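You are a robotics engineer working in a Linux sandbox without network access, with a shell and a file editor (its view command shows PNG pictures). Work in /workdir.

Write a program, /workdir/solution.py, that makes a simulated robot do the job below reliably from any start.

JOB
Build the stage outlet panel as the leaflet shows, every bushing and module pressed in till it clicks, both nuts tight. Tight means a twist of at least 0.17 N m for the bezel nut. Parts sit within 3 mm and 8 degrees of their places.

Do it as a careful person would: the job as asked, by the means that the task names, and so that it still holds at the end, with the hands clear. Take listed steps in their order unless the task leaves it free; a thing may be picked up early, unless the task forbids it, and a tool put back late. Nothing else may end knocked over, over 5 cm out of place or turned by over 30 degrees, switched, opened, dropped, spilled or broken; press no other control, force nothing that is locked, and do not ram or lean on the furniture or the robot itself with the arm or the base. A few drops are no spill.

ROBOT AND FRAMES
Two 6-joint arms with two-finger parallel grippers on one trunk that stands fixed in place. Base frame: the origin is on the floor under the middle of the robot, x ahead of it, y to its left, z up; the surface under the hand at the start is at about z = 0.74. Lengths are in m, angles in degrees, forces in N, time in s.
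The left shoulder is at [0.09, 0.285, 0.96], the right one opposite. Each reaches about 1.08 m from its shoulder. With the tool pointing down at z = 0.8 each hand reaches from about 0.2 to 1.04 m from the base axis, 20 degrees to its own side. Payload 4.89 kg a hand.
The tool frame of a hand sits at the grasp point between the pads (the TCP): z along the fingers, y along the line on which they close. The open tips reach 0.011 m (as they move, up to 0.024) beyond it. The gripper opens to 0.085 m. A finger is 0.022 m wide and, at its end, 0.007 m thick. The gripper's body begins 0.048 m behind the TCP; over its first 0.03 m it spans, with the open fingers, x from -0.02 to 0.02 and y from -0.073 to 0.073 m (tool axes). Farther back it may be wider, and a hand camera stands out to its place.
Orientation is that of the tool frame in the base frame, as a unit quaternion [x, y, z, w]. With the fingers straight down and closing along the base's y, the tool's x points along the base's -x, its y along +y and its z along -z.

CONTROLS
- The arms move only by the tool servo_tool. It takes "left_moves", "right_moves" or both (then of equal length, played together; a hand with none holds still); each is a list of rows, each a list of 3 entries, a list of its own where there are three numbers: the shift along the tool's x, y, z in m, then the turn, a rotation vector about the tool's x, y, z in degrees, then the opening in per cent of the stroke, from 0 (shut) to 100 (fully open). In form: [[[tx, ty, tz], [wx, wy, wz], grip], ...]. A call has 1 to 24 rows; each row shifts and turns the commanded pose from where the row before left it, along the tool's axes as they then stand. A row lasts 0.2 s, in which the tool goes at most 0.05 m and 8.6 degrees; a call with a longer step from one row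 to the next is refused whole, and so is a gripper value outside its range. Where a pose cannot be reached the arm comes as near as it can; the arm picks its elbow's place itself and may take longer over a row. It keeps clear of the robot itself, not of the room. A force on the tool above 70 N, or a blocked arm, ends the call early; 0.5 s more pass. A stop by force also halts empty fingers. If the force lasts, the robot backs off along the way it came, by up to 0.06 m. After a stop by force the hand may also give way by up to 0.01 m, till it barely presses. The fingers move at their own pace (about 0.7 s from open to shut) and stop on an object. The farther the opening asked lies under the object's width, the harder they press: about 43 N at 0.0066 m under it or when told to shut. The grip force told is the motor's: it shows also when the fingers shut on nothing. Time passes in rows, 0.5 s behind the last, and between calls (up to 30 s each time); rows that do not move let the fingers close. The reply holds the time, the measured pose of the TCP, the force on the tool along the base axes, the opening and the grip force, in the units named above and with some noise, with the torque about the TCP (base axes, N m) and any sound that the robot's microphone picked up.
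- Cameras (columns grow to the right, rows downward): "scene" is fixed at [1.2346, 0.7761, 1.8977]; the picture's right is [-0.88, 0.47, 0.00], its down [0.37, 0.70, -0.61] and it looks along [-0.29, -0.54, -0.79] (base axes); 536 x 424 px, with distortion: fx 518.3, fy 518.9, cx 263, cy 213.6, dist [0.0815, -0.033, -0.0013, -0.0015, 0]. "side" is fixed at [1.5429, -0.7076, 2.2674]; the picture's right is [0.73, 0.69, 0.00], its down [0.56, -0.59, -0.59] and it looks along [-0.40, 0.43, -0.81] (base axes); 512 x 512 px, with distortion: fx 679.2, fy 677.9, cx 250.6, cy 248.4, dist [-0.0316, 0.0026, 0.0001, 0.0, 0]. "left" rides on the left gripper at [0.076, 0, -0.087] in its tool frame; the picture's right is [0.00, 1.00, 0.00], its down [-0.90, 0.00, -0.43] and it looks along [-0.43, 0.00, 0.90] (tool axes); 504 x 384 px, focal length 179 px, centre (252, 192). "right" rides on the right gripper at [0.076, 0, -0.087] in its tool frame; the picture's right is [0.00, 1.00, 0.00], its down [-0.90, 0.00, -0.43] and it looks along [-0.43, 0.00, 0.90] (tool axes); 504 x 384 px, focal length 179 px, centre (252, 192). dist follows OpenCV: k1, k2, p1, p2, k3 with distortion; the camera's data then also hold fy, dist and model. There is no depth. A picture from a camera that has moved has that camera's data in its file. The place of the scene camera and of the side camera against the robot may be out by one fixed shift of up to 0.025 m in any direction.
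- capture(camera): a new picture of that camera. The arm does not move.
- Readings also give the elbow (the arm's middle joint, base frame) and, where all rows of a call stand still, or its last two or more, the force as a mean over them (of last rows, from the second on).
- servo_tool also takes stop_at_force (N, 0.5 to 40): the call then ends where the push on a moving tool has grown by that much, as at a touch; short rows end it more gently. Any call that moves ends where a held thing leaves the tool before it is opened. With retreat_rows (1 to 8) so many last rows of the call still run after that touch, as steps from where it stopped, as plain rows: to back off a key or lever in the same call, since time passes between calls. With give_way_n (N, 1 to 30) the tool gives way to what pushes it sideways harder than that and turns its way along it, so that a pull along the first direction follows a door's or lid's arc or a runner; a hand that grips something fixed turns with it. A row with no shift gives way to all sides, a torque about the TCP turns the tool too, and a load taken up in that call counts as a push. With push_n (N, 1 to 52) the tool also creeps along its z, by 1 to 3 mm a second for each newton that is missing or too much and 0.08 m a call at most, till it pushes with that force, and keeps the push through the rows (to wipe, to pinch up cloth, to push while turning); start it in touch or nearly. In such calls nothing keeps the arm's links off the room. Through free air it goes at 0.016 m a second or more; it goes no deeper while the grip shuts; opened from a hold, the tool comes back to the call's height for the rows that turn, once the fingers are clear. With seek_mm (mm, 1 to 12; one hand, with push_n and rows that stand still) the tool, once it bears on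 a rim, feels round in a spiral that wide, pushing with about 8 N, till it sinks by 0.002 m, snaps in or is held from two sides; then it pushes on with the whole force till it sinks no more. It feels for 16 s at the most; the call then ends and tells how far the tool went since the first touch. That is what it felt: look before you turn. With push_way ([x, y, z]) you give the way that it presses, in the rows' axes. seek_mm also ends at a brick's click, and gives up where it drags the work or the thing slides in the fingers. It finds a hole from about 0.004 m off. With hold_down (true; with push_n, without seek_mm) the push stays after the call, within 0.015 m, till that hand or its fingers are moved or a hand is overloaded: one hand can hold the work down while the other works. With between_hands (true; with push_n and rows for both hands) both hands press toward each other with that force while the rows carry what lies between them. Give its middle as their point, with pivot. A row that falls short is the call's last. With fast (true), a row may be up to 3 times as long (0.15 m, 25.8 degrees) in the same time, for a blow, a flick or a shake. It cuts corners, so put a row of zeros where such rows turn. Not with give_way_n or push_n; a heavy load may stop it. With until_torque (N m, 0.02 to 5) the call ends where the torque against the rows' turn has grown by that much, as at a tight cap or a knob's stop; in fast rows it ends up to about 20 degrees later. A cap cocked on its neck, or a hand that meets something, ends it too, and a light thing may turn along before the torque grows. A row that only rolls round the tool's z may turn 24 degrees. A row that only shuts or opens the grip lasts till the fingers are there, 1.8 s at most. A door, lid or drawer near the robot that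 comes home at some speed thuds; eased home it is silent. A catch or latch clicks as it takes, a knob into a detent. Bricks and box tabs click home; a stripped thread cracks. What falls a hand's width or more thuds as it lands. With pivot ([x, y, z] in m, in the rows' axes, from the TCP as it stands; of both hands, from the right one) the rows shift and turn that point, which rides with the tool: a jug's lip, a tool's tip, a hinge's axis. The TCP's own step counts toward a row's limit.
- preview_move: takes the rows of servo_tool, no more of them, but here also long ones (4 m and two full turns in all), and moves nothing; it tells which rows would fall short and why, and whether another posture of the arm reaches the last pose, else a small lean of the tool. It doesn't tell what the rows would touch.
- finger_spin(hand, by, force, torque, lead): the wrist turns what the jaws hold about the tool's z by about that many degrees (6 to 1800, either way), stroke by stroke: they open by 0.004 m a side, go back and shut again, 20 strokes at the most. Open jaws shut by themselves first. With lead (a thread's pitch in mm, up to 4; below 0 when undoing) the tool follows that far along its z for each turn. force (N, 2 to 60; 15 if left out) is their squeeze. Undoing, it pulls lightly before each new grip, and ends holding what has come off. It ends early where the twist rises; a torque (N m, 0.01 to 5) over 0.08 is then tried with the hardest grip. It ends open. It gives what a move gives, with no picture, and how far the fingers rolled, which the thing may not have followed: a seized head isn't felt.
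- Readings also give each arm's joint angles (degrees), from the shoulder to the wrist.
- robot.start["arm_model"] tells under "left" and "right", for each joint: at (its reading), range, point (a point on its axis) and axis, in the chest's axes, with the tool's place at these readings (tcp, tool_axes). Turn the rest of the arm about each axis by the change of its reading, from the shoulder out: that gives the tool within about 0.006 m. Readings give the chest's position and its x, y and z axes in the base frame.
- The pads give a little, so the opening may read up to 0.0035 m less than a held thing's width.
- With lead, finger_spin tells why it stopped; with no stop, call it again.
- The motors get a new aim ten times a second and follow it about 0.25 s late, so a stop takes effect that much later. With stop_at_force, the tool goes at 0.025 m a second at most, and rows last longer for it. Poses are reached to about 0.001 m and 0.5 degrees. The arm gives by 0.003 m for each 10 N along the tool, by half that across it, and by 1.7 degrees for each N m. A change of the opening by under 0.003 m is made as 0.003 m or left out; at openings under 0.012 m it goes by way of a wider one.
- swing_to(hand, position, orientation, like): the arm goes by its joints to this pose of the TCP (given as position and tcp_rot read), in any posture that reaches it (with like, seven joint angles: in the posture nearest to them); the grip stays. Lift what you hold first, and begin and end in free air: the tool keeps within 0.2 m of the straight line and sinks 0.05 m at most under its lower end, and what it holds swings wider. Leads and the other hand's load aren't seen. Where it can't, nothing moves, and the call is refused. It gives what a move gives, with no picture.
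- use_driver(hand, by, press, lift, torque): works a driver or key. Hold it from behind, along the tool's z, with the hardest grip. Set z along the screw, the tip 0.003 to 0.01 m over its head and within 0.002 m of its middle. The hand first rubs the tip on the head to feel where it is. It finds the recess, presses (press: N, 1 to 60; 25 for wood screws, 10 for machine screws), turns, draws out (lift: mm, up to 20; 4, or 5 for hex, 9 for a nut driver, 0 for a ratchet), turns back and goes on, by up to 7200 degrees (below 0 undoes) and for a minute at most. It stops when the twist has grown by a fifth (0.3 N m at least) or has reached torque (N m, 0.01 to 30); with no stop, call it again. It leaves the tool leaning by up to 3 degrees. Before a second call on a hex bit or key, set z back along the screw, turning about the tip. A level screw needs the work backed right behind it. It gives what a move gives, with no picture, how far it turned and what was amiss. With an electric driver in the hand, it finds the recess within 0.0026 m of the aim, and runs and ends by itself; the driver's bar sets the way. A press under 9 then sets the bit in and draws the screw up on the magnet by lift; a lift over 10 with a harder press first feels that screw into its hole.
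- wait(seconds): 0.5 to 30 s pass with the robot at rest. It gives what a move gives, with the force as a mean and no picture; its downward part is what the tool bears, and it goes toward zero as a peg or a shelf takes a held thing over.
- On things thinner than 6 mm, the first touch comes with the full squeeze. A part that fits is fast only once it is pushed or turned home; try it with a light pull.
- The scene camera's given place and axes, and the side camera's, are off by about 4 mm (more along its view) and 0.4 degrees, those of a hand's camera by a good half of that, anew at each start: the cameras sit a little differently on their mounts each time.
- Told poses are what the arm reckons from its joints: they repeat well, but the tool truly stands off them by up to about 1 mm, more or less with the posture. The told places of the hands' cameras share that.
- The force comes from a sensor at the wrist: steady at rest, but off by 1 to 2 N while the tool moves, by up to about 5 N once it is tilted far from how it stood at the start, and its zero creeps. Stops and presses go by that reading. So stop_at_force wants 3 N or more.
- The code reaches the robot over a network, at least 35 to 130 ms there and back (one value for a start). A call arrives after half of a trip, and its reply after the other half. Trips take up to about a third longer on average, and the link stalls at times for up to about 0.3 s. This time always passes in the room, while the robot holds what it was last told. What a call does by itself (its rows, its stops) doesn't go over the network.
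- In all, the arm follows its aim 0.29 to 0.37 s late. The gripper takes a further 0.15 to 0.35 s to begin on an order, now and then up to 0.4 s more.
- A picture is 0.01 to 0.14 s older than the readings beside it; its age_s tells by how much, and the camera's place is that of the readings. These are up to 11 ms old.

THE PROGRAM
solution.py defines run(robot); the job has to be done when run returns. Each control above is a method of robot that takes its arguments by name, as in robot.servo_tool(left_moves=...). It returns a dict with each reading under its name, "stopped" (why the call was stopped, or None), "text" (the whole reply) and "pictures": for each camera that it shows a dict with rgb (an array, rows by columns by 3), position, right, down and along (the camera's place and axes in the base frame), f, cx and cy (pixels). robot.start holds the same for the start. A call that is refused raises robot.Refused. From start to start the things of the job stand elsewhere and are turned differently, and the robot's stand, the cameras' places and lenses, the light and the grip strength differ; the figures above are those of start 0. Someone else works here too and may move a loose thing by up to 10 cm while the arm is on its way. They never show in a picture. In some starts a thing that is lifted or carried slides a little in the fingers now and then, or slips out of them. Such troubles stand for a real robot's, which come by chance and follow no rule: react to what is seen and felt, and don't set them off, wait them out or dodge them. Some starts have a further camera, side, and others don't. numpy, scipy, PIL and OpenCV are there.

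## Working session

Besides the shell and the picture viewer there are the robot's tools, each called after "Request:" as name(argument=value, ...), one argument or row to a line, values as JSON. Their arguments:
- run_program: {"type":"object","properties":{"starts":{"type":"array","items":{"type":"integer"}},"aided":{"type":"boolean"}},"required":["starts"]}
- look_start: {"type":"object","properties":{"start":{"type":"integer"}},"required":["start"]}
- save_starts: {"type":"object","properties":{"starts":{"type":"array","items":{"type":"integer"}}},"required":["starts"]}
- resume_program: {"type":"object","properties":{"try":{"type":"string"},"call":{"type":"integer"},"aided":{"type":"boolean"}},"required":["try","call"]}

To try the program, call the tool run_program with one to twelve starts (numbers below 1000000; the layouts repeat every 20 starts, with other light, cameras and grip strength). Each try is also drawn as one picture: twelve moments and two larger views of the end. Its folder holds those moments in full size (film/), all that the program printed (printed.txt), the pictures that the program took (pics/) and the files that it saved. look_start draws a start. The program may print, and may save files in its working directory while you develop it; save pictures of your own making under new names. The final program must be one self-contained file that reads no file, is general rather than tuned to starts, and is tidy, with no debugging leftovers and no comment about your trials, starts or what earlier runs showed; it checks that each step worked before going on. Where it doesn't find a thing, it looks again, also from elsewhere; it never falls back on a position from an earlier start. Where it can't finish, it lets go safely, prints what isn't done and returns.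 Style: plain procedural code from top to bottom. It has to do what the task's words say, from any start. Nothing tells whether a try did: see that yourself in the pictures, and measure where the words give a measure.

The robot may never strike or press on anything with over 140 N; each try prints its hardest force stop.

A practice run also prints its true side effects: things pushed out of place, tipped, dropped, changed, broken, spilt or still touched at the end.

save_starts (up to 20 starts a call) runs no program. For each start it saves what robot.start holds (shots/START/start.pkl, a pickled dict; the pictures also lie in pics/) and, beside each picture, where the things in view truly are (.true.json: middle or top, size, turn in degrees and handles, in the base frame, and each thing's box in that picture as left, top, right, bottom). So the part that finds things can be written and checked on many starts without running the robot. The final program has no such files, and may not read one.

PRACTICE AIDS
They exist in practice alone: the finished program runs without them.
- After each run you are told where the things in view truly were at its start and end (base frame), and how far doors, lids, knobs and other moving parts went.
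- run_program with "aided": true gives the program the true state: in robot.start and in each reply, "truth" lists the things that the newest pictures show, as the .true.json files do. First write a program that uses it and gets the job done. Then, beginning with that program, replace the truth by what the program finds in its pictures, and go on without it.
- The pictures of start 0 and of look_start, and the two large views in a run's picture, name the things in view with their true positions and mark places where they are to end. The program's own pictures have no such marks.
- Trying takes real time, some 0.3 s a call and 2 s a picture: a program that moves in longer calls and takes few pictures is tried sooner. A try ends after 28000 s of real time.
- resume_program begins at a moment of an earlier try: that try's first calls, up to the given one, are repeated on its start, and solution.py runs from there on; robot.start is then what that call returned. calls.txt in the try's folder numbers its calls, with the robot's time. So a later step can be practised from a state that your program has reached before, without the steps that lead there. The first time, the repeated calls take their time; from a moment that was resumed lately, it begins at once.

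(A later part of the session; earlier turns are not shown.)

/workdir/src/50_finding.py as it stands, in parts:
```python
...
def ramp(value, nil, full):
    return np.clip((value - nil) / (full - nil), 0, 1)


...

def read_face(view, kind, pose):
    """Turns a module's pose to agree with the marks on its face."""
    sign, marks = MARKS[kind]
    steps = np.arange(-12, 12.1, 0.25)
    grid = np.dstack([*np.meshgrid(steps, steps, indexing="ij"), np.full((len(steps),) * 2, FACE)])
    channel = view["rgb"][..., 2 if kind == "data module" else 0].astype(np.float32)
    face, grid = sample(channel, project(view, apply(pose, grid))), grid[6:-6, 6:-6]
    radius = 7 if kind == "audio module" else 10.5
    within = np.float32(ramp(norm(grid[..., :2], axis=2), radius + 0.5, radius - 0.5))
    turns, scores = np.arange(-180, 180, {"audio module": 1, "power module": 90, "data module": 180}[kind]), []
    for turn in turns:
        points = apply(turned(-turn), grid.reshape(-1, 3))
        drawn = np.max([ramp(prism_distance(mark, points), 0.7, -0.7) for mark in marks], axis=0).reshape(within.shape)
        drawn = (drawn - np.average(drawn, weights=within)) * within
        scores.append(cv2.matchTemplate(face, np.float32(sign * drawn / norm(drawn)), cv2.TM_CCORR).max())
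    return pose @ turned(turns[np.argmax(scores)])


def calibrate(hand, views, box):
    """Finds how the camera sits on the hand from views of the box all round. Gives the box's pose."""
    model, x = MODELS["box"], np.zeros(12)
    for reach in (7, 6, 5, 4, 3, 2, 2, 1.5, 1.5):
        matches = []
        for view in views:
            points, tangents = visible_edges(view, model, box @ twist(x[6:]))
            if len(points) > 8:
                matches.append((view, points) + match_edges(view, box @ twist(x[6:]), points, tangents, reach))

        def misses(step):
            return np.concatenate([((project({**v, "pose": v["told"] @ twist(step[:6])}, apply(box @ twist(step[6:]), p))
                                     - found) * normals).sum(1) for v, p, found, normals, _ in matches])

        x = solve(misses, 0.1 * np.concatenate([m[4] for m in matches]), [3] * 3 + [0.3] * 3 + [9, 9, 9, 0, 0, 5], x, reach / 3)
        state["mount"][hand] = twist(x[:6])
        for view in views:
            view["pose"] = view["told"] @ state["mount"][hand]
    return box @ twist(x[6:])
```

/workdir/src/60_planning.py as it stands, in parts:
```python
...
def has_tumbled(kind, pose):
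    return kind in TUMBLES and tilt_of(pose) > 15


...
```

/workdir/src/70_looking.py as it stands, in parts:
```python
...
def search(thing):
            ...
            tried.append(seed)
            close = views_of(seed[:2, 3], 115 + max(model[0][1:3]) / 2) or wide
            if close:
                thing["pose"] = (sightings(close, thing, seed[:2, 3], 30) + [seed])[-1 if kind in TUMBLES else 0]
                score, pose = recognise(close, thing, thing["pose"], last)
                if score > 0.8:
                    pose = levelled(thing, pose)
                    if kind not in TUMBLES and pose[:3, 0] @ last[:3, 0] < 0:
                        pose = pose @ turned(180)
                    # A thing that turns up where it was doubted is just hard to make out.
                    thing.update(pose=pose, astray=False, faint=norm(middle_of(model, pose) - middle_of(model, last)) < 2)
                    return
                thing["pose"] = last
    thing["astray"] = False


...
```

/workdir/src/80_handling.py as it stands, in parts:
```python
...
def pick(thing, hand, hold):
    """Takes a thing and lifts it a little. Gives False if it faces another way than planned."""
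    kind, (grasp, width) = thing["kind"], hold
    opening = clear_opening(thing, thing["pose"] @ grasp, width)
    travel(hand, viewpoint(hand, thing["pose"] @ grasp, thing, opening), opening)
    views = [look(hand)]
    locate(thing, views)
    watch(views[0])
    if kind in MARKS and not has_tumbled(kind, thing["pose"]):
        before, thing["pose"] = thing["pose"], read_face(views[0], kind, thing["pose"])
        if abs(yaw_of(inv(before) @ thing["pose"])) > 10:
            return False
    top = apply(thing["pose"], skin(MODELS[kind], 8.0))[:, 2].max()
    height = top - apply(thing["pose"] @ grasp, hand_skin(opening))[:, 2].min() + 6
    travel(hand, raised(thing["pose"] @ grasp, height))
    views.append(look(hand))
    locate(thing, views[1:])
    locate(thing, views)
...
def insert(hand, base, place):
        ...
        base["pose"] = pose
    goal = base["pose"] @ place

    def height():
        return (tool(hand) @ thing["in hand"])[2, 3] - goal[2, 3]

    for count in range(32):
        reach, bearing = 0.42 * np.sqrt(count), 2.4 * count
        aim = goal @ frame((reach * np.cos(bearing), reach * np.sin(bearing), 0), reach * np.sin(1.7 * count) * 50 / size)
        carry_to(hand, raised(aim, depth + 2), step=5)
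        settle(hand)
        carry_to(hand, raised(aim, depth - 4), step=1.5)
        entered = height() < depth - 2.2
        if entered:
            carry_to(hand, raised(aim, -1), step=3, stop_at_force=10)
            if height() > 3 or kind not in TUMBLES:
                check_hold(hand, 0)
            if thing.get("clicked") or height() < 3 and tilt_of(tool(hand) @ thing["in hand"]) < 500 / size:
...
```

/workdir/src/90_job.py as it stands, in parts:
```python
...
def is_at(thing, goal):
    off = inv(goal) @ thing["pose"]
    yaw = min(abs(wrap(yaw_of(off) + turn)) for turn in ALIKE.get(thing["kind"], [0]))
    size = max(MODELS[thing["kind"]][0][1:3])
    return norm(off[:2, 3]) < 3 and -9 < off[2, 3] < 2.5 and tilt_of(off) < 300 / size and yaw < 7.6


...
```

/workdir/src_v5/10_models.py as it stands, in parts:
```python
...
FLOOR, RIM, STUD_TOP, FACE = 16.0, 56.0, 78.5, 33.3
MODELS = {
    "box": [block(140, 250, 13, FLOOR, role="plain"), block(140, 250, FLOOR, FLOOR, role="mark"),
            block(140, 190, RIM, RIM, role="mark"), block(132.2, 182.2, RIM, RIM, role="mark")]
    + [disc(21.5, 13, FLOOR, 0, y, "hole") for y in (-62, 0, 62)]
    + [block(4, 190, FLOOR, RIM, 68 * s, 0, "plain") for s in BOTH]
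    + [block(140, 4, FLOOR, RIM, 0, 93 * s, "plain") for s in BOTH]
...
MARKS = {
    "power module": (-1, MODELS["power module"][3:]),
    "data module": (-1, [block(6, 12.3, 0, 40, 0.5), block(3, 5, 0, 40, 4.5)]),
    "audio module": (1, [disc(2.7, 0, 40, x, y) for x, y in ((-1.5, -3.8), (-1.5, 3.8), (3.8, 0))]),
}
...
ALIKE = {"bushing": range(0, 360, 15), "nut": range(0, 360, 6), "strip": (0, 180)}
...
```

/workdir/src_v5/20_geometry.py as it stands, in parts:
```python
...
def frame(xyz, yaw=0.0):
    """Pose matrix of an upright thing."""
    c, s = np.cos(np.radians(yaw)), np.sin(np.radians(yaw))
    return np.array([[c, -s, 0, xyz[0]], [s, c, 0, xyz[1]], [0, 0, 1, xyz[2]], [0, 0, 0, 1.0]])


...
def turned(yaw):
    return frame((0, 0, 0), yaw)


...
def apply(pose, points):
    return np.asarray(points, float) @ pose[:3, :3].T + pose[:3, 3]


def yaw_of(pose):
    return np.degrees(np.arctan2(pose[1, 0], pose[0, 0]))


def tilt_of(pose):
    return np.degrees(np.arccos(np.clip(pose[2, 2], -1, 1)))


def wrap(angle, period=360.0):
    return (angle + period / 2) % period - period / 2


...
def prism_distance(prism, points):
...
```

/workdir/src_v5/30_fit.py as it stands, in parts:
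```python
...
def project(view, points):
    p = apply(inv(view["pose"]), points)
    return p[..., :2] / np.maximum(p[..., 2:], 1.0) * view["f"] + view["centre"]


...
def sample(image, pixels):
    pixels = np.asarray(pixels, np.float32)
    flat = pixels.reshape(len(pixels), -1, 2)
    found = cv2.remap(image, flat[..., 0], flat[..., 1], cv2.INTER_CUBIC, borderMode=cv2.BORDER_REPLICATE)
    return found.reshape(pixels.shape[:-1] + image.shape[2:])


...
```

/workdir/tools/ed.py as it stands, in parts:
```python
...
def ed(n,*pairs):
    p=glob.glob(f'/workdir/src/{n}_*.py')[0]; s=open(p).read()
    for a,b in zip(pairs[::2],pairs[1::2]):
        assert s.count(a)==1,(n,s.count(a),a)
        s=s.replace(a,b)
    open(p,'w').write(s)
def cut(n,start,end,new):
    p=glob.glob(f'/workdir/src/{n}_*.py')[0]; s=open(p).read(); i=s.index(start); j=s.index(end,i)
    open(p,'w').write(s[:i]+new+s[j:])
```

```bash
cd /workdir && cat src/60_planning.py
```

```text
# ------------------------------------------------------------------ planning

def things(kind):
    return [thing for thing in state["things"] if thing["kind"] == kind]


def all_but(*skipped):
    return [thing for thing in state["things"] if all(thing is not other for other in skipped)]


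def loose():
    """The parts that are neither built in nor in the hand."""
    return [t for t in state["things"] if t["kind"] in COUNTS and not t.get("placed") and t is not state["held"]]


def around(thing):
    """The models and poses of the things near one."""
    return [(MODELS[t["kind"]], t["pose"]) for t in all_but(thing) if norm(t["pose"][:3, 3] - thing["pose"][:3, 3]) < 200]


def room(points, *skipped):
    """How far the points keep from the table and from everything known on it, up to 30."""
    gap = min(30, points[:, 2].min() - state["table"])
    for thing in all_but(*skipped):
        model = MODELS[thing["kind"]]
        local = apply(inv(thing["pose"]), points)
        bounds = np.max([[abs(p[5]) + p[1] / 2, abs(p[6]) + p[2] / 2, p[4]] for p in model], axis=0) + max(gap, 0)
        near = (abs(local[:, :2]) < bounds[:2]).all(1) & (local[:, 2] < bounds[2])
        if near.any():
            gap = min(gap, distance(model, thing["pose"], points[near]).min())
    return gap


def strain(hand, pose):
    """How awkward a pose is for the arm; infinite where it is out of reach or too near the leaflet or the box."""
    bearing, stretch, links = arm_posture(hand, pose)
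    turn = abs(tool_coordinates(hand, pose)[3] - bearing)
    if stretch > 808 or turn > 165 or min(b[2] - radius for _, b, radius in links) < state["table"] + 25:
        return np.inf
    gap, points = 99, np.linspace([link[0] for link in links], [link[1] for link in links], 20).reshape(-1, 3)
    for kind, model in (("leaflet", MODELS["leaflet"]), ("box", [block(140, 220, 0, RIM)])):
        for thing in things(kind):
            gap = min(gap, (distance(model, thing["pose"], points).reshape(20, -1) - [link[2] for link in links]).min())
    return np.inf if gap < 12 else 2 * ramp(stretch, 760, 808) + 3 * ramp(gap, 68, 20) + 6 * ramp(gap, 20, 12) + ramp(turn, 60, 165)


def has_tumbled(kind, pose):
    return kind in TUMBLES and tilt_of(pose) > 15


def lies_flat(kind, pose):
    return kind == "strip" and tilt_of(pose) > 38


def holds(kind, pose, to_pass_on=False):
    """The ways to hold a thing that lies in a pose, as (the tool's pose in the thing's frame, width)."""
    _, length, breadth, neck, top = MODELS[kind][0][:5]
    places = [(frame((x, y, z), yaw), width) for x, y, z, yaw, width in HOLDS[kind]]
    # A pitched pad reaches lowest at one corner, so that corner is brought nearer to the middle.
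    shifts = [(pitch, np.clip(pitch / 4, -5, 5)) for pitch in sorted(np.linspace(-62, 62, 17), key=abs)] + [(0, -7.5), (0, 7.5)]
    options = [((11 - abs(shift)) * np.sin(np.radians(abs(pitch))), pitch, shift, 0) for pitch, shift in shifts]
    if lies_flat(kind, pose):
        face = twist([0, 0, top / 2, -90 * np.sign(pose[2, 1]), 0, 0])
        places = [(face @ twist([x, 0, 0, roll, 0, 0]) @ frame((0, 0, -0.5 - abs(roll) / 3), yaw), top - roll ** 2 / 250)
                  for x in ((-53, 53, -43, 43) if to_pass_on else range(-36, 37, 9))
                  for yaw in (0, 180) for roll in (0, -np.degrees(np.arcsin(face[2, 1])), -8, 8, -16, 16, -24, 24)]
        # Only a pad's corner reaches low enough for so thin an edge.
        options = [option for option in options if abs(option[1]) > 10]
    elif has_tumbled(kind, pose):
        places = [(frame((0, 0, (neck + top) / 2), yaw), width) for width, yaw in {length: 90, breadth: 0}.items()]
        places += [(twist([0, 0, top / 2, 90 * s, 0, 0]), top) for s in BOTH if abs(pose[2, 2]) < 0.3]
        options = [(0, pitch, shift, 3 if abs(pitch) < 120 else 0) for shift in (0, -6, 6) for pitch in range(-180, 180, 15)]
    return [(place @ tool_pose(0, 0, level, 0, pitch) @ frame((-shift, 0, depth - fingertip(width))), width)
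            for level, pitch, shift, depth in options for place, width in places]


def hold_cost(hand, thing, pose, hold):
    """The cost of a hold on a thing that lies in a pose, and the best of the poses that are alike."""
    grasp, width = hold
    key = hand, id(thing), pose.tobytes(), grasp.tobytes()
    if key not in state["costs"]:
        best = np.inf, pose
        for turn in (SAME_SHAPE if has_tumbled(thing["kind"], thing["pose"]) else ALIKE).get(thing["kind"], [0]):
            at = pose @ turned(turn) @ grasp
            if at[2, 2] > -0.45 or abs(at[2, 1]) > 0.6:
                continue
            lean = 180 - tilt_of(at)
            cost = lean / 15 + ramp(lean, 45, 60) + 10 * abs(at[2, 1]) + 2 * (width > 50)
            if cost < best[0]:
                cost += strain(hand, at) / 2
            if cost < best[0]:
                cost += strain(hand, raised(at, max(30, state["table"] + STUD_TOP + 15 - pose[2, 3]))) / 2
            if cost < best[0]:
                points = apply(raised(at, 3), hand_skin(width + 5))
                gap, lowest = room(points, thing), state["table"] + (1.5 if lies_flat(thing["kind"], pose) else 3)
                cost += np.inf if gap < 1 or points[:, 2].min() < lowest else 4 * ramp(gap, 4, 1)
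            if cost < best[0]:
                best = cost, pose @ turned(turn)
        state["costs"][key] = best
    return state["costs"][key]


def plan_carry(thing, start, end, upright=False, bound=np.inf):
    """The best hand and hold to take a thing from one pose to another, if any costs less than the bound."""
    best = {"cost": np.inf}
    for hold in holds(thing["kind"], start, to_pass_on=end is start):
        for hand in SIDE:
            lean = sum(180 - tilt_of(pose @ hold[0]) for pose in (start, end) if tilt_of(pose) < 5)
            if lean / 15 < bound and not (upright and lean > 5):
                early, here = hold_cost(hand, thing, start, hold)
                if early < bound:
                    late, there = hold_cost(hand, thing, end, hold)
                    if early + late < bound:
                        bound = early + late - 0.2
                        best = {"cost": early + late, "hand": hand, "hold": hold, "start": here, "end": there}
    return best


def resting(thing, spot, turn):
    """The pose of a thing that lies on the table, turned as given, with its middle at a spot."""
    points = apply(turn, skin(MODELS[thing["kind"]], 2.0))
    return frame([*(spot - middle_of(MODELS[thing["kind"]], turn)[:2]), state["table"] - points[:, 2].min()]) @ turn


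def free_spots(thing, margin=18, pull=2.0):
    """Places on the table where a thing can be set down: first those near to it and, by the pull, to the box."""
    box, half = things("box")[0]["pose"][:2, 3], np.array(MODELS[thing["kind"]][0][1:3]) / 2
    others = np.vstack([apply(t["pose"], skin(MODELS[t["kind"]], 8.0)) for t in all_but(thing)])
    others = others[others[:, 2] < state["table"] + 60, :2]
    spots = [box + (x, y) for x in range(-180, 60, 30) for y in range(-560, 561, 40)]
    spots = [spot for spot in spots if (abs(others - spot) - np.maximum(half, 20)).max(1).min() > margin
             and is_vacant(thing["kind"], frame((*spot, state["table"])), thing)]
    return sorted(spots, key=lambda spot: norm(spot - thing["pose"][:2, 3]) + pull * norm(spot - box))[:40:2]


def is_vacant(kind, pose, skip=None):
    """Whether no other known thing takes up that part of the table."""
    points = apply(pose, skin(MODELS[kind][:1], 5.0) * [0.7, 0.7, 1])
    for other in all_but(skip):
        prism = MODELS[other["kind"]][0]
        flat = frame(other["pose"][:3, 3], yaw_of(other["pose"]))
        if prism_distance(prism[:3] + (-99, 199) + prism[5:], apply(inv(flat), points)).min() < 0:
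            return False
    return True


def plan_righting(thing):
    """A carry that stands a tumbled thing up, or lays it on its side for that, or at least takes it into the open."""
    kind, start, roomy = thing["kind"], thing["pose"], free_spots(thing, 90, 0.5)[:3]
    rolls, side = (0,) if MODELS[kind][0][0] == "round" else (0, 90), twist([0, 0, 0, 0, TUMBLES[kind][0], 0])
    standing = [resting(thing, spot, turned(roll)) for spot in free_spots(thing, 45, 0.5)[:2] + roomy for roll in rolls]
    lying = [resting(thing, spot, turned(yaw) @ side @ turned(roll)) for spot, yaw, roll in product(roomy, (180, 90, -90), rolls)]
    as_is = [resting(thing, spot, turned(yaw) @ start) for spot in roomy for yaw in range(0, 360, 60)]

    def first_good(pose, ends):
        best = {"cost": np.inf}
        for end in ends:
            carry = plan_carry(thing, pose, end, bound=best["cost"] - 1)
            if carry["cost"] < np.inf and (ends is not lying or first_good(end, standing)["cost"] < 13):
                best = carry
            if best["cost"] < 12:
                break
        return best

    best = first_good(start, standing)
    for ends, bearable in ((lying, 15), (as_is, 22)):
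        if best["cost"] > bearable:
            best = min(best, first_good(start, ends), key=lambda carry: carry["cost"])
    return best


def plan(thing, goal):
    """The next carry on a thing's way to its goal, and whether it ends there."""
    if has_tumbled(thing["kind"], thing["pose"]):
        return plan_righting(thing), False
    if lies_flat(thing["kind"], thing["pose"]):
        best = direct = plan_carry(thing, thing["pose"], thing["pose"])
        for spot in free_spots(thing, 40)[:6] if direct["cost"] == np.inf else []:
            stop = raised(resting(thing, spot, thing["pose"]), 4)
            best = min(best, plan_carry(thing, thing["pose"], stop), key=lambda carry: carry["cost"])
        return best, best is direct
    upright = thing["kind"] == "nut"
    best = direct = plan_carry(thing, thing["pose"], goal, upright)
    cost = direct["cost"]
    for spot in free_spots(thing) if cost > 10 else []:
        stop = resting(thing, spot, turned(yaw_of(goal)))
        first = plan_carry(thing, thing["pose"], stop, bound=cost - 2)
        if first["cost"] < np.inf:
            rest = plan_carry(thing, stop, goal, upright, cost - 2 - first["cost"])["cost"]
            if first["cost"] + 2 + min(rest, 100) < cost:
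                best, cost = first, first["cost"] + 2 + min(rest, 100)
    return best, best is direct


def skyline(margin, *skipped):
    """A map in steps of 4 of how high the things on the table stand, each grown by the margin."""
    heights = np.full((400, 500), state["table"] + margin)
    for thing in all_but(*skipped):
        for prism in MODELS[thing["kind"]]:
            if prism[7] in ("solid", "plain"):
                cells = cells_of(apply(thing["pose"], skin([prism], 20.0)))
                low, high = np.maximum(np.min(cells, axis=1) - 8, 0), np.minimum(np.max(cells, axis=1) + 9, heights.shape)
                i, j = np.mgrid[low[0]:high[0], low[1]:high[1]].reshape(2, -1)
                tops = apply(inv(thing["pose"]), np.c_[4 * i, 4 * j - 1000, np.full(len(i), 1500)])
                enter, leave = crossing(prism, tops, np.tile(-1500 * thing["pose"][2, :3], (len(i), 1)), margin)
                heights[i, j] = np.maximum(heights[i, j], np.where(enter < leave, 1500 * (1 - enter), 0))
    return heights


def cells_of(points):
    return tuple(np.clip(np.rint((points[:, :2] + [0, 1000]) / 4).astype(int), 0, (399, 499)).T)


def height_over(heights, points):
    """How far points keep over a skyline."""
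    return (points[:, 2] - heights[cells_of(points)]).min()


def route(hand, stations, points, heights):
    """Poses through the stations that clear the skyline: low with a thing in the hand, else in one arch."""
    step, turn = (12, 5) if state["held"] else (25, 8)
    poses = stations[:1] + [pose for a, b in zip(stations, stations[1:]) for pose in between(hand, a, b, step, turn)[1:]]
    own = np.array([pose[2, 3] for pose in poses])
    levels = own - [height_over(heights, apply(pose, points)) for pose in poses]
    if state["held"]:
        levels = grey_closing(grey_dilation(levels, 3), 7)
    else:
        levels = np.maximum(own, grey_dilation(levels, 3))
        levels = np.minimum(np.maximum.accumulate(levels), np.maximum.accumulate(levels[::-1])[::-1])
    for floor in state["table"] + np.arange(0, 400, 15):
        way = [raised(pose, max(level, floor) - pose[2, 3]) for pose, level in zip(poses, levels)]
        if floor > levels.min() - 15 and all(strain(hand, pose) < np.inf for pose in way[1:-1]):
            return way
    return None


def way_to(hand, goal, opening):
    """Poses that take the tool to a goal clear of everything on the table, or None."""
    start, held = state["aim"][hand], state["held"]
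    points = np.vstack([hand_skin(opening_of(hand)), hand_skin(opening or opening_of(hand))])
    span, detours = goal[:3, 3] - start[:3, 3], [[]]
    heights = skyline(min(10 if held else 16, 3 + 0.15 * norm(span[:2]) + 20 * norm(goal[:3, :3] - start[:3, :3])), held)
    if held:
        points = np.vstack([points, apply(held["in hand"], skin(MODELS[held["kind"]], 4.0))])
        half = (tool_coordinates(hand, start) + tool_coordinates(hand, goal)) / 2
        detours += [[tool_pose(*(half + np.r_[along * span[:2] + aside * span[1::-1] * [1, -1], 0, 0, 0, 0]))]
                    for along in (-0.2, 0.1, 0.4) for aside in (-0.5, -0.3, -0.15, 0.15, 0.3, 0.5) if norm(span[:2]) > 60]
    ways = [way for way in (route(hand, [start, *via, goal], points, heights) for via in detours) if way]
    if ways:
        return min(ways, key=lambda way: sum(15 + apply(pose, points)[:, 2].min() - state["table"] for pose in way))
    return route(hand, [start, tool_pose(790, 220 * SIDE[hand], max(start[2, 3], goal[2, 3])), goal], points, heights)


def travel(hand, goal, opening=None):
    """Takes the tool to a pose by a clear way, with the other arm parked."""
    if state["active"] not in (hand, None):
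        park(state["active"])
    state["active"] = hand
    way = way_to(hand, goal, opening)
    if not way:
        raise RuntimeError("the %s arm has no clear way" % hand)
    stopped = move(hand, *way, goal, opening=opening, step=20 if state["held"] else 45, still=2)
    settle(hand)
    if stopped or norm(tool(hand)[:3, 3] - goal[:3, 3]) > 6:
        raise RuntimeError("the %s arm did not get where it was sent" % hand)


def stand_back(hand):
    """Takes a hand that has helped the active one back to its rest."""
    if norm(tool(hand)[:3, 3] - rest_pose(hand)[:3, 3]) > 20:
        move(hand, state["aim"][hand] @ frame((0, 0, -90)), rest_pose(hand), step=25, still=2)
        settle(hand)


def park(hand):
    state["active"] = hand
    travel(hand, rest_pose(hand))
    state["active"] = None
```

```bash
cd /workdir && cp -r src src_v6 && cat tools/ed.py && cat tools/mk.py && cat tools/sum.py && ls runs | tail -8 && cat src/40_arms.py
```

```text
import glob
def ed(n,*pairs):
    p=glob.glob(f'/workdir/src/{n}_*.py')[0]; s=open(p).read()
    for a,b in zip(pairs[::2],pairs[1::2]):
        assert s.count(a)==1,(n,s.count(a),a)
        s=s.replace(a,b)
    open(p,'w').write(s)
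def cut(n,start,end,new):
    p=glob.glob(f'/workdir/src/{n}_*.py')[0]; s=open(p).read(); i=s.index(start); j=s.index(end,i)
    open(p,'w').write(s[:i]+new+s[j:])
"""mk.py [final] [resume=RUNDIR:STEP] [last=N] [extra=file]"""
import sys,glob,pickle,base64,zlib
o=dict((a.split('=')+[1])[:2] for a in sys.argv[1:])
s=''.join(open(f).read() for f in sorted(glob.glob('/workdir/src/*.py')))
if 'final' not in o:
    r=''
    if 'resume' in o:
        d,step=o['resume'].split(':'); D=pickle.load(open(glob.glob(f'/workdir/runs/{d}*/log.pkl')[0],'rb'))
        if step[0]=='n': n,st,step=D['snaps'][step]
        else: n,st=(D['n'],pickle.dumps(D['state'])) if step=='end' else D['snaps'][int(step)]
        r=base64.b64encode(zlib.compress(pickle.dumps((D['step'] if step=='end' else int(step),n,st)))).decode(); print('resume at call',n)
    s+=open('/workdir/dev/log.py').read()+f"_RESUME={r!r}\n_LAST={o.get('last',99)}\n"
    if 'extra' in o: s+=open(o['extra']).read()
open('/workdir/solution.py','w').write(s); compile(s,'solution.py','exec')
import sys,glob,re
for d in sorted(glob.glob(f'/workdir/runs/{sys.argv[1]}*')):
    print('##',d.split('/')[-1])
    for blk in open(d+'/log.txt').read().split('=== step ')[1:]:
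        L=blk.split('\n'); out=[]; miss=0
        for l in L:
            if l.startswith('RECOG'):
                m=re.search(r'-> \[([^\]]*)\] y\S+ t(\S+) score (\S+)',l); s=float(m[3])
                if s>0.8:
                    te=re.search(r'TRUE-est \[([^\]]*)\].*tilt (\d+)',l); e=sum(float(x)**2 for x in te[1].split())**.5 if te else 0
                    out.append(f"{'x%d '%miss if miss else ''}({','.join(str(round(float(x))) for x in m[1].split())} t{float(m[2]):.0f} {s:.2f}"+(f" ERR{e:.0f} t{te[2]}" if e>3 else '')+')'); miss=0
                else: miss+=1
                continue
            w=None
            if l.startswith('PRINT'): w=re.sub(r'PRINT (Trying again: )?|the |audio |data |power |module ?|plate ?|bushing ?|strip ?|nut ?|bezel ?|\.','',l)[:22].replace('slipped out of fingers','OUT').replace('is not where it was','notthere')
            elif l.startswith(('DRAG','FAILED','SLID')): w=l.split()[0]
            elif 'Error' in l: w=l[:80]
            elif 'passed its limit' in l and not l.split()[2]=='move': w='FORCE:'+l.split()[2]
            if w: out.append(('x%d '%miss if miss else '')+w); miss=0
        if out: print(' '.join(L[0].split()[:2]),':',' '.join(out if len(out)<13 else out[:10]+['...']+out[-2:]))
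027_start37
027_start38
027_start39
028_start39
029_start40
029_start41
029_start42
029_start43
# ------------------------------------------------------------------ arms

SIDE = {"left": 1, "right": -1}
OTHER = {"left": "right", "right": "left"}
DOWN = np.diag([-1.0, 1, -1, 1])
CAMERA = np.array([76.0, 0, -87])
state = {}


def fingertip(opening):
    """How far the fingers reach beyond the tool's origin."""
    return np.sqrt(57.5 ** 2 - (opening / 2 - 5.7) ** 2) - 33


def gripper(opening):
    tip = fingertip(opening)
    return ([disc(75, -200, -65)] + [block(22, 7.5, tip - 38, tip, 0, s * (opening / 2 + 3.75)) for s in BOTH]
            + [block(15, 3, tip - 38, tip - 6.5, 0, s * (opening / 2 + 9)) for s in BOTH]
            + [block(39, 31, -65, tip - 38, 0, s * (opening / 2 + 16)) for s in BOTH])


def hand_skin(opening):
    """Points over the gripper, its camera and the sloping backs of its fingers."""
    backs = [(x, s * (opening / 2 + 7.3 + up / 2), fingertip(opening) - up)
             for x in (-7.5, 0, 7.5) for s in BOTH for up in np.geomspace(7, 80, 20)]
    return np.vstack([skin(gripper(opening) + [block(36, 42, -110, -76, 78)], 4.0), backs])


def tool_pose(x, y, z, yaw=0.0, lean_x=0.0, lean_y=0.0):
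    """The tool pointing down, turned by yaw, with its fingers leaning toward +x and +y."""
    return twist([x, y, z, lean_y, -lean_x, 0]) @ turned(yaw) @ DOWN


def rest_pose(hand):
    return tool_pose(700, 450 * SIDE[hand], 1060)


def aimed_at(point, away, yaw, lean_x, lean_y):
    """A pose of the tool from which its camera looks at a point."""
    return tool_pose(*point, yaw, lean_x, lean_y) @ frame((away / 8, 0, -away) - CAMERA)


def arm_posture(hand, pose):
    """The bearing of the arm's plane, how far the arm is stretched, and its links as (end, end, radius)."""
    side = SIDE[hand]
    shoulder = np.array([60, 420 * side, 960.0])
    wrist = pose[:3, 3] - 242 * pose[:3, 2]
    way = wrist - shoulder
    bearing = np.arctan2(way[1], way[0]) + side * np.arcsin(134 / max(134, norm(way[:2])))
    ahead = np.array([np.cos(bearing), np.sin(bearing), 0])
    across = np.array([-ahead[1], ahead[0], 0])
    link = np.cross(pose[:3, 2], across)
    inward = -side * across
    cuff = wrist - 134 * inward - 100 * link / norm(link)
    out, up = (cuff - shoulder) @ ahead, cuff[2] - shoulder[2]
    stretch = np.hypot(out, up)
    rise = np.arctan2(up, out) + np.arccos(min(1, (425 ** 2 + stretch ** 2 - 392 ** 2) / (2 * 425 * stretch)))
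    elbow = shoulder + 425 * (ahead * np.cos(rise) + [0, 0, np.sin(rise)])
    links = [(shoulder + 138 * inward, elbow + 138 * inward, 55), (elbow + 138 * inward, elbow, 60), (elbow, cuff, 64),
             (cuff, cuff + 134 * inward, 67), (cuff + 134 * inward, wrist, 67)]
    return np.degrees(bearing), stretch, links


def tool_coordinates(hand, pose):
    """The arguments of tool_pose, with the yaw counted the way that the wrist can turn."""
    axis = pose[:3, 2]
    lean = axis[:2] / (norm(axis[:2]) + 1e-9) * np.degrees(np.arctan2(norm(axis[:2]), -axis[2]))
    yaw = yaw_of(twist([0, 0, 0, -lean[1], lean[0], 0]) @ pose @ DOWN)
    bearing = arm_posture(hand, pose)[0]
    return np.array([*pose[:3, 3], bearing + wrap(yaw - bearing), *lean])


def between(hand, start, end, step, turn):
    """Poses along the straight way from start to end."""
    a, b = tool_coordinates(hand, start), tool_coordinates(hand, end)
    count = int(max(norm((b - a)[:3]) / step, (abs(b[3] - a[3]) + norm((b - a)[4:])) / turn)) + 1
    return [tool_pose(*q) for q in np.linspace(a, b, count + 1)]


def note(reply):
    state["readings"].update(reply)
    if state["pressed"] and any(sound in str(reply.get("heard")) for sound in ("snap", "click")):
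        state["pressed"]["clicked"] = state["pressed"]["kind"] in CLICKING
    return reply


def tool(hand):
    """The measured pose of the tool."""
    pose = frame(np.array(state["readings"][hand + "_position"]) * 1000)
    pose[:3, :3] = Rotation.from_quat(state["readings"][hand + "_tcp_rot"]).as_matrix()
    return pose


def opening_of(hand):
    return state["readings"][hand + "_opening"] * 1000


def force_on(hand):
    return np.array(state["readings"][hand + "_ft_force"])


def move(hand, *poses, opening=None, step=40.0, turn=8.0, still=0, **options):
    """Takes the tool through the poses. Tells whether something stopped it."""
    if opening is not None:
        state["grip"][hand] = float(np.clip(opening / 0.85, 0, 100))
    way = [state["aim"][hand]]
    for pose in poses:
        way += between(hand, way[-1], pose, step, turn)[1:]
    way += [way[-1]] * (still if poses else max(still, 1))
    steps = [inv(a) @ b for a, b in zip(way, way[1:])]
    rows = [[(s[:3, 3] / 1000).tolist(), Rotation.from_matrix(s[:3, :3]).as_rotvec(degrees=True).tolist(),
             state["grip"][hand]] for s in steps]
    for first in range(0, len(rows), 24):
        reply = note(state["robot"].servo_tool(**{hand + "_moves": rows[first:first + 24]}, **options))
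        if reply["stopped"] or "out of reach" in reply["text"]:
            state["aim"][hand] = tool(hand)
            if state["held"] and "left the tool" in reply["text"]:
                lose()
            return True
    state["aim"][hand] = way[-1]
    return False


def lose():
    """Notes where the held thing has slipped out, and breaks off the step."""
    thing, state["held"] = state["held"], None
    thing["pose"], thing["astray"] = tool(state["active"]) @ thing["in hand"], True
    raise RuntimeError("the %s slipped out of the fingers" % thing["kind"])


def settle(hand):
    """In free air: draws the reckoned aim toward where the tool has come to rest."""
    aim, now = tool_coordinates(hand, state["aim"][hand]), tool_coordinates(hand, tool(hand))
    state["aim"][hand] = tool_pose(*(aim + (1.0 if norm(now - aim) > 3 else 0.4) * (now - aim)))


def look(hand):
    """Takes a picture with a hand's camera."""
    picture = note(state["robot"].capture(camera=hand))["pictures"][hand]
    told = frame(np.array(picture["position"]) * 1000)
    told[:3, :3] = np.c_[picture["right"], picture["down"], picture["along"]]
    return make_view(hand, picture["rgb"], told, picture["f"], (picture["cx"], picture["cy"]), tool(hand), opening_of(hand))


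def make_view(hand, rgb, told, f, centre, at, opening):
    smooth = cv2.GaussianBlur(rgb.astype(np.float32), (0, 0), 0.6)
    return {"hand": hand, "rgb": rgb, "told": told, "pose": told @ state["mount"][hand], "f": f, "tool": at,
            "centre": np.array(centre) - 0.5, "covers": [(gripper(opening), at)], "opening": opening,
            "slope": [cv2.Scharr(smooth, -1, 1, 0) / 32, cv2.Scharr(smooth, -1, 0, 1) / 32]}
```

```bash
cd /workdir && python3 - <<'E'
exec(open('tools/ed.py').read())
ed(90,'''    yaw = min(abs(wrap(yaw_of(off) + turn)) for turn in ALIKE.get(thing["kind"], [0]))
    size = max(MODELS[thing["kind"]][0][1:3])
    return norm(off[:2, 3]) < 3 and -9 < off[2, 3] < 2.5 and tilt_of(off) < 300 / size and yaw < 7.6
''','''    faces_right = thing["kind"] in ("bushing", "nut") or abs(wrap(yaw_of(off), 180 if thing["kind"] == "strip" else 360)) < 4
    size = max(MODELS[thing["kind"]][0][1:3])
    return norm(off[:2, 3]) < 3 and -9 < off[2, 3] < 2.5 and tilt_of(off) < 300 / size and faces_right
''')
ed(70,'''                        pose = pose @ turned(180)
''','''                        pose = pose @ turned(180)
                    if kind in MARKS and not has_tumbled(kind, pose):
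                        pose = read_face(close, kind, pose)
''')
cut(50,'def read_face(','def calibrate(','''def read_face(views, kind, pose):
    """Turns a module's pose to agree with the marks on its face."""
    sign, marks = MARKS[kind]
    steps = np.arange(-12, 12.1, 0.25)
    grid = np.dstack([*np.meshgrid(steps, steps, indexing="ij"), np.full((len(steps),) * 2, FACE)])
    channel, radius = 2 if kind == "data module" else 0, 7 if kind == "audio module" else 10.5
    faces = [sample(np.float32(view["rgb"][..., channel]), project(view, apply(pose, grid))) for view in views]
    grid = grid[6:-6, 6:-6]
    within = np.float32(ramp(norm(grid[..., :2], axis=2), radius + 0.5, radius - 0.5))
    turns, scores = np.arange(-180, 180, {"audio module": 1, "power module": 90, "data module": 180}[kind]), []
    for turn in turns:
        points = apply(turned(-turn), grid.reshape(-1, 3))
        drawn = np.max([ramp(prism_distance(mark, points), 0.7, -0.7) for mark in marks], axis=0).reshape(within.shape)
        drawn = (drawn - np.average(drawn, weights=within)) * within
        scores.append(sum(cv2.matchTemplate(face, np.float32(sign * drawn / norm(drawn)), cv2.TM_CCORR).max() for face in faces))
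    return pose @ turned(turns[np.argmax(scores)])


''')
ed(80,'read_face(views[0], kind','read_face(views, kind',
'''        aim = goal @ frame((reach * np.cos(bearing), reach * np.sin(bearing), 0), reach * np.sin(1.7 * count) * 50 / size)
''','''        wiggle = reach * np.sin(1.7 * count) * 50 / size if MODELS[kind][0][0] == "block" else 0
        aim = goal @ frame((reach * np.cos(bearing), reach * np.sin(bearing), 0), wiggle)
''')
E
grep -n "read_face" -r dev tools src; cat dev/log.py; ls runs/029_start40; python3 tools/sum.py 029
```

```text
src/50_finding.py:265:def read_face(views, kind, pose):
src/70_looking.py:134:                        pose = read_face(close, kind, pose)
src/80_handling.py:32:        before, thing["pose"] = thing["pose"], read_face(views, kind, thing["pose"])


# ================= development logging (not part of the final program)
import pickle as _pk, time as _time, traceback as _tb, sys as _sys, base64 as _b64, zlib as _zl
np.set_printoptions(precision=1,suppress=True,linewidth=200)
_D={'n':0,'views':[],'log':[],'snaps':{},'lines':[],'step':0}
_NAMES={'cable bushing':'bushing','barrier strip':'strip','power faceplate':'power plate','audio faceplate':'audio plate','data faceplate':'data plate','panel bezel':'bezel','bezel nut':'nut'}
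def _p(*a): _D['lines'].append(' '.join(str(x) for x in a))
def _ps(T): return f"{T[:3,3]} y{yaw_of(T):.1f} t{tilt_of(T):.1f}"
def _six(T): return np.r_[T[:3,3],Rotation.from_matrix(T[:3,:3]).as_rotvec(degrees=True)]
def _truth(kind,pose):
    h=max(p[4] for p in MODELS[kind])/2; c=apply(pose,[0,0,h])
    ts=[t for t in state['readings'].get('truth') or [] if _NAMES.get(t['name'],t['name'])==kind]
    if not ts: return ''
    t=min(ts,key=lambda t:norm(np.array(t['centre'])*1000-c))
    return f" TRUE-est {np.array(t['centre'])*1000-c} yaw {t['yaw']-(0 if kind=='strip' else 90)} tilt {t['tilt']}"
_note=note
def note(r):
    _D['n']+=1; _D['log'].append({k:v for k,v in r.items() if k!='pictures'}|{'n':_D['n']})
    _note(r)
    if 'fingers rolled' in r['text']: _line('SPIN',state['active'])
    return r
_KNOWN=('t:','left_','right_','chest','left joints allow','right joints allow')
def _line(tag,hand):
    r=state['readings']; extra=[l for l in r['text'].split('\n') if not l.startswith(_KNOWN)]
    q=tool_coordinates(hand,tool(hand)); e=q-tool_coordinates(hand,state['aim'][hand]); held=state['held']
    _p(f"  #{_D['n']} t{r['t']} {tag} {hand[0]} {q} e{e[:3]} F{force_on(hand)} T{r[hand+'_wrist_torque']} op {opening_of(hand):.1f}/{r[hand+'_grip_force']}",*extra,_truth(held['kind'],tool(hand)@held['in hand']) if held else '')
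_move=move
def move(hand,*a,**k):
    o=_move(hand,*a,**k); _line(_sys._getframe(1).f_code.co_name,hand); return o
_look=look; _IMG={}; _BAD=set()
def look(hand):
    v=_look(hand); v['n']=_D['n']; _IMG[v['n']]=(_D['step'],v['rgb'])
    _D['views'].append({k:v[k] for k in ('hand','told','pose','f','tool','opening','n')}|{'truth':state['readings'].get('truth'),'things':[dict(t) for t in state['things']],'held':state['held'] and dict(state['held'])})
    return v
_fit=fit
def fit(views,model,pose,*a,**k):
    T,q=_fit(views,model,pose,*a,**k); kind=([n for n in MODELS if MODELS[n] is model]+['?'])[0]
    who=_sys._getframe(1).f_code.co_name
    if who=='recognise' or (who=='check_hold' and len(a)>2): return T,q
    _p(f"    fit/{who} {kind} {[v.get('n') for v in views]} {_ps(T)} d{_six(inv(pose)@T)} q{q:.2f}"+(_truth(kind,T) if kind!='?' else ''))
    _D.setdefault('fits',[]).append((who,kind,[v.get('n') for v in views],pose,T,q))
    return T,q
_plan=plan
def plan(thing,*a,**k):
    t0=_time.time(); o=_plan(thing,*a,**k); c=o[0]; h=c.get('hand')
    _p(f"PLAN {thing['kind']} at {_ps(thing['pose'])} cost {c['cost']:.1f} {h} last {o[1]} ({_time.time()-t0:.1f}s)",*([f"w{c['hold'][1]}",tool_coordinates(h,c['start']@c['hold'][0]),tool_coordinates(h,c['end']@c['hold'][0])] if h else []))
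    return o
_recognise=recognise
def recognise(views,thing,seed,last):
    t0=_time.time(); s,T=_recognise(views,thing,seed,last)
    _p(f"RECOG {thing['kind']} {[v.get('n') for v in views]} seed {_ps(seed)} -> {_ps(T)} score {s:.2f} ({_time.time()-t0:.1f}s)"+_truth(thing['kind'],T))
    _D.setdefault('recog',[]).append(([v.get('n') for v in views],[i for i,t in enumerate(state['things']) if t is thing][0],seed,T,s)); _D.setdefault("lasts",[]).append(last)
    return s,T
_check_hold=check_hold
def check_hold(hand,*a):
    t=state['held']; b=t['in hand']; v=_check_hold(hand,*a); m=MODELS[t['kind']]; d=middle_of(m,t['pose'])-middle_of(m,v['tool']@b)
    if norm(d)>1.2: _p(f"SLID {t['kind']} [{v['n']}] by {d} rot {_six(t['in hand']@inv(b))[3:]}"+_truth(t['kind'],t['pose']))
    return v
_print=print
def print(*a): _BAD.add(_D['step']); _p('PRINT',*a); _print(*a)
_persist=persist
def persist(step,*a):
    if step is withdraw: return _persist(step,*a)
    if step is not survey: _D['step']+=1
    if _D['step']<_D.get('from',0): return True
    if _D['step']>_LAST: raise KeyboardInterrupt
    _D['snaps'][_D['step']]=(_D['n'],_pk.dumps(_state()))
    _p(f"=== step {_D['step']} {a[0] if step is mount else step.__name__} at call {_D['n']} real {_time.time()-_D['t0']:.0f}s")
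    return _persist(step,*a)
def _state(): return {k:v for k,v in state.items() if k not in('robot','readings','costs')}
_search=search
def search(thing):
    _D['snaps'][f"n{_D['n']}"]=(_D['n'],_pk.dumps(_state()),_D['step']); _p(f"SEARCH {thing['kind']} from {_ps(thing['pose'])} at n{_D['n']}")
    _D['searches']=_D.get('searches',[])+[_D['step']]
    if _D['searches'].count(_D['step'])>_MAXSEARCH: raise KeyboardInterrupt
    return _search(thing)
_MAXSEARCH=4
_run=run
def run(robot):
    _D['t0']=_time.time()
    try:
        if _RESUME:
            _D['from'],_D['n'],s=_pk.loads(_zl.decompress(_b64.b64decode(_RESUME)))
            state.update(_pk.loads(s)); state.update(robot=robot,readings=dict(robot.start),costs={})
            (globals().get('experiment') or build)()
        else: _run(robot)
    except KeyboardInterrupt: _print('cut at step',_D['step'])
    except Exception as e:
        _p(_tb.format_exc()); _print('EXC',repr(e),'step',_D['step'])
    _p(f"END real {_time.time()-_D['t0']:.0f}s")
    open('log.txt','w').write('\n'.join(_D['lines'])+'\n'); _D['state']=_state()
    _pk.dump(_D,open('log.pkl','wb'))
    keep=[]
    for st in sorted(_BAD|{_D.get('from',-1)},key=lambda st:-sum(s==st for s,_ in _IMG.values())): keep+=[n for n,(s,_) in _IMG.items() if s==st][:70]
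    _pk.dump({n:cv2.imencode('.jpg',_IMG[n][1],[cv2.IMWRITE_JPEG_QUALITY,98,cv2.IMWRITE_JPEG_SAMPLING_FACTOR,cv2.IMWRITE_JPEG_SAMPLING_FACTOR_444])[1] for n in keep[:160]},open('img.pkl','wb'))
_drag=drag
def drag(t):
    _p('DRAG',t['kind']); return _drag(t)
calls.txt
film
film.png
img.pkl
log.pkl
log.txt
pics
printed.txt
solution.py
## 029_start40
1 bushing : OUT (865,63,748 t2 1.10)
2 bushing : OUT (865,-62,749 t1 1.10)
3 bushing : OUT (865,0,748 t0 1.21)
4 strip : SLID OUT (865,34,755 t5 1.06)
5 strip : OUT (863,-29,778 t7 1.10) SLID
6 data : OUT (864,62,789 t0 0.84)
7 audio : OUT (956,249,742 t6 1.08) OUT (865,0,789 t0 0.86)
8 power : OUT (865,-60,790 t0 0.88)
9 audio : OUT (900,-14,780 t1 0.93)
10 audio : OUT (900,15,779 t1 0.85)
11 audio : OUT x10 notthere (829,-13,779 t2 0.89)
12 audio : OUT (699,250,749 t81 1.02) SLID OUT (697,249,749 t82 1.05) SLID OUT (829,16,779 t1 0.90)
13 data : OUT (900,62,779 t0 1.21)
14 data : OUT (830,62,779 t0 1.20 ERR72 t0)
15 power : OUT (900,-60,779 t1 1.25)
16 power : OUT (832,-61,781 t9 0.89) SLID
17 bezel : OUT (865,1,799 t1 1.17)
18 nut : OUT (895,-99,826 t179 1.15) OUT (865,-184,739 t1 1.26)
19 nut : notthere (896,-90,826 t179 1.19) SLID OUT (865,110,814 t2 1.21)
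22 screw : The panel is built and
## 029_start41
1 bushing : OUT (865,62,749 t0 1.12)
2 bushing : OUT (866,-62,752 t1 1.02 ERR3 t0) SLID
3 bushing : notthere (734,-89,740 t3 0.98) OUT (865,0,749 t0 1.21)
4 strip : OUT (866,33,755 t2 1.18)
5 strip : SLID OUT (868,-31,757 t2 1.07 ERR3 t0)
6 data : OUT (866,62,790 t0 0.88)
7 audio : OUT (865,1,790 t0 0.95)
8 power : OUT (865,-62,793 t1 0.87 ERR3 t0)
9 audio : OUT x12 notthere (905,-14,781 t4 0.84 ERR3 t0)
10 audio : OUT (902,16,779 t1 0.93)
11 audio : OUT (830,-13,783 t2 0.93 ERR4 t0) notthere (830,-14,783 t2 0.94 ERR4 t0) SLID
12 audio : OUT (830,17,779 t1 0.96)
13 data : OUT (901,62,779 t1 1.22)
14 data : OUT (829,63,779 t2 1.21 ERR73 t0)
15 power : OUT (903,-62,780 t0 1.25)
16 power : OUT (830,-60,782 t3 1.06)
17 bezel : OUT (866,0,801 t0 1.08)
18 nut : OUT (866,-110,818 t2 0.98) is not on its stud (866,-110,814 t3 1.17)
19 nut : OUT (865,110,816 t1 1.19) is not on its stud (826,76,809 t14 1.17)
22 screw : The panel is built and
## 029_start42
1 bushing : OUT (865,62,750 t3 1.13)
2 bushing : OUT (865,-62,749 t1 1.11)
3 bushing : OUT (866,-1,750 t1 1.19)
4 strip : SLID OUT (866,29,757 t1 1.02)
5 strip : OUT (865,-29,755 t3 1.20)
6 data : OUT (865,61,791 t0 0.89)
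7 audio : OUT (865,0,790 t0 0.97)
8 power : OUT (865,-62,790 t0 0.93)
9 audio : OUT (902,-16,779 t2 0.92)
10 audio : OUT (902,14,780 t1 0.91)
11 audio : OUT x12 notthere x1 (827,-15,795 t22 0.84)
12 audio : OUT (831,159,750 t81 1.06) OUT (831,12,780 t1 0.93)
13 data : OUT (901,61,780 t0 1.21 ERR372 t0)
14 data : OUT (830,62,780 t1 1.20)
15 power : OUT (901,-61,779 t0 1.26)
16 power : OUT (830,-62,779 t1 1.24)
17 bezel : OUT (865,-1,801 t0 1.09)
18 nut : OUT (865,-110,815 t0 1.23)
19 nut : fingers missed  (1086,-291,738 t0 1.27) DRAG there is no hold on  (1086,-291,739 t0 1.26) OUT (865,109,816 t2 1.14)
22 screw : The panel is built and
## 029_start43
1 bushing : OUT (865,63,749 t2 1.10)
2 bushing : OUT (865,-63,750 t1 1.10)
3 bushing : SLID OUT (866,0,748 t0 1.23)
4 strip : OUT (867,29,764 t4 0.98)
5 strip : OUT (865,-30,756 t1 1.23)
6 data : OUT (865,60,790 t0 0.86)
7 audio : OUT (865,0,790 t0 0.91)
8 power : OUT (865,-62,790 t0 0.99)
9 audio : OUT (900,-15,779 t1 0.91)
10 audio : OUT (901,15,779 t1 0.89)
11 audio : OUT (829,-15,779 t1 0.90)
12 audio : OUT (830,15,779 t1 0.90)
13 data : OUT (900,61,779 t0 1.23)
14 data : OUT (829,61,780 t1 1.21 ERR72 t0)
15 power : OUT (900,-62,779 t1 1.27)
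16 power : OUT (828,-62,780 t0 1.23)
17 bezel : OUT (865,0,800 t0 1.14)
18 nut : OUT (865,-110,815 t0 1.23)
19 nut : OUT (865,110,815 t2 1.19)
22 screw : The panel is built and
```

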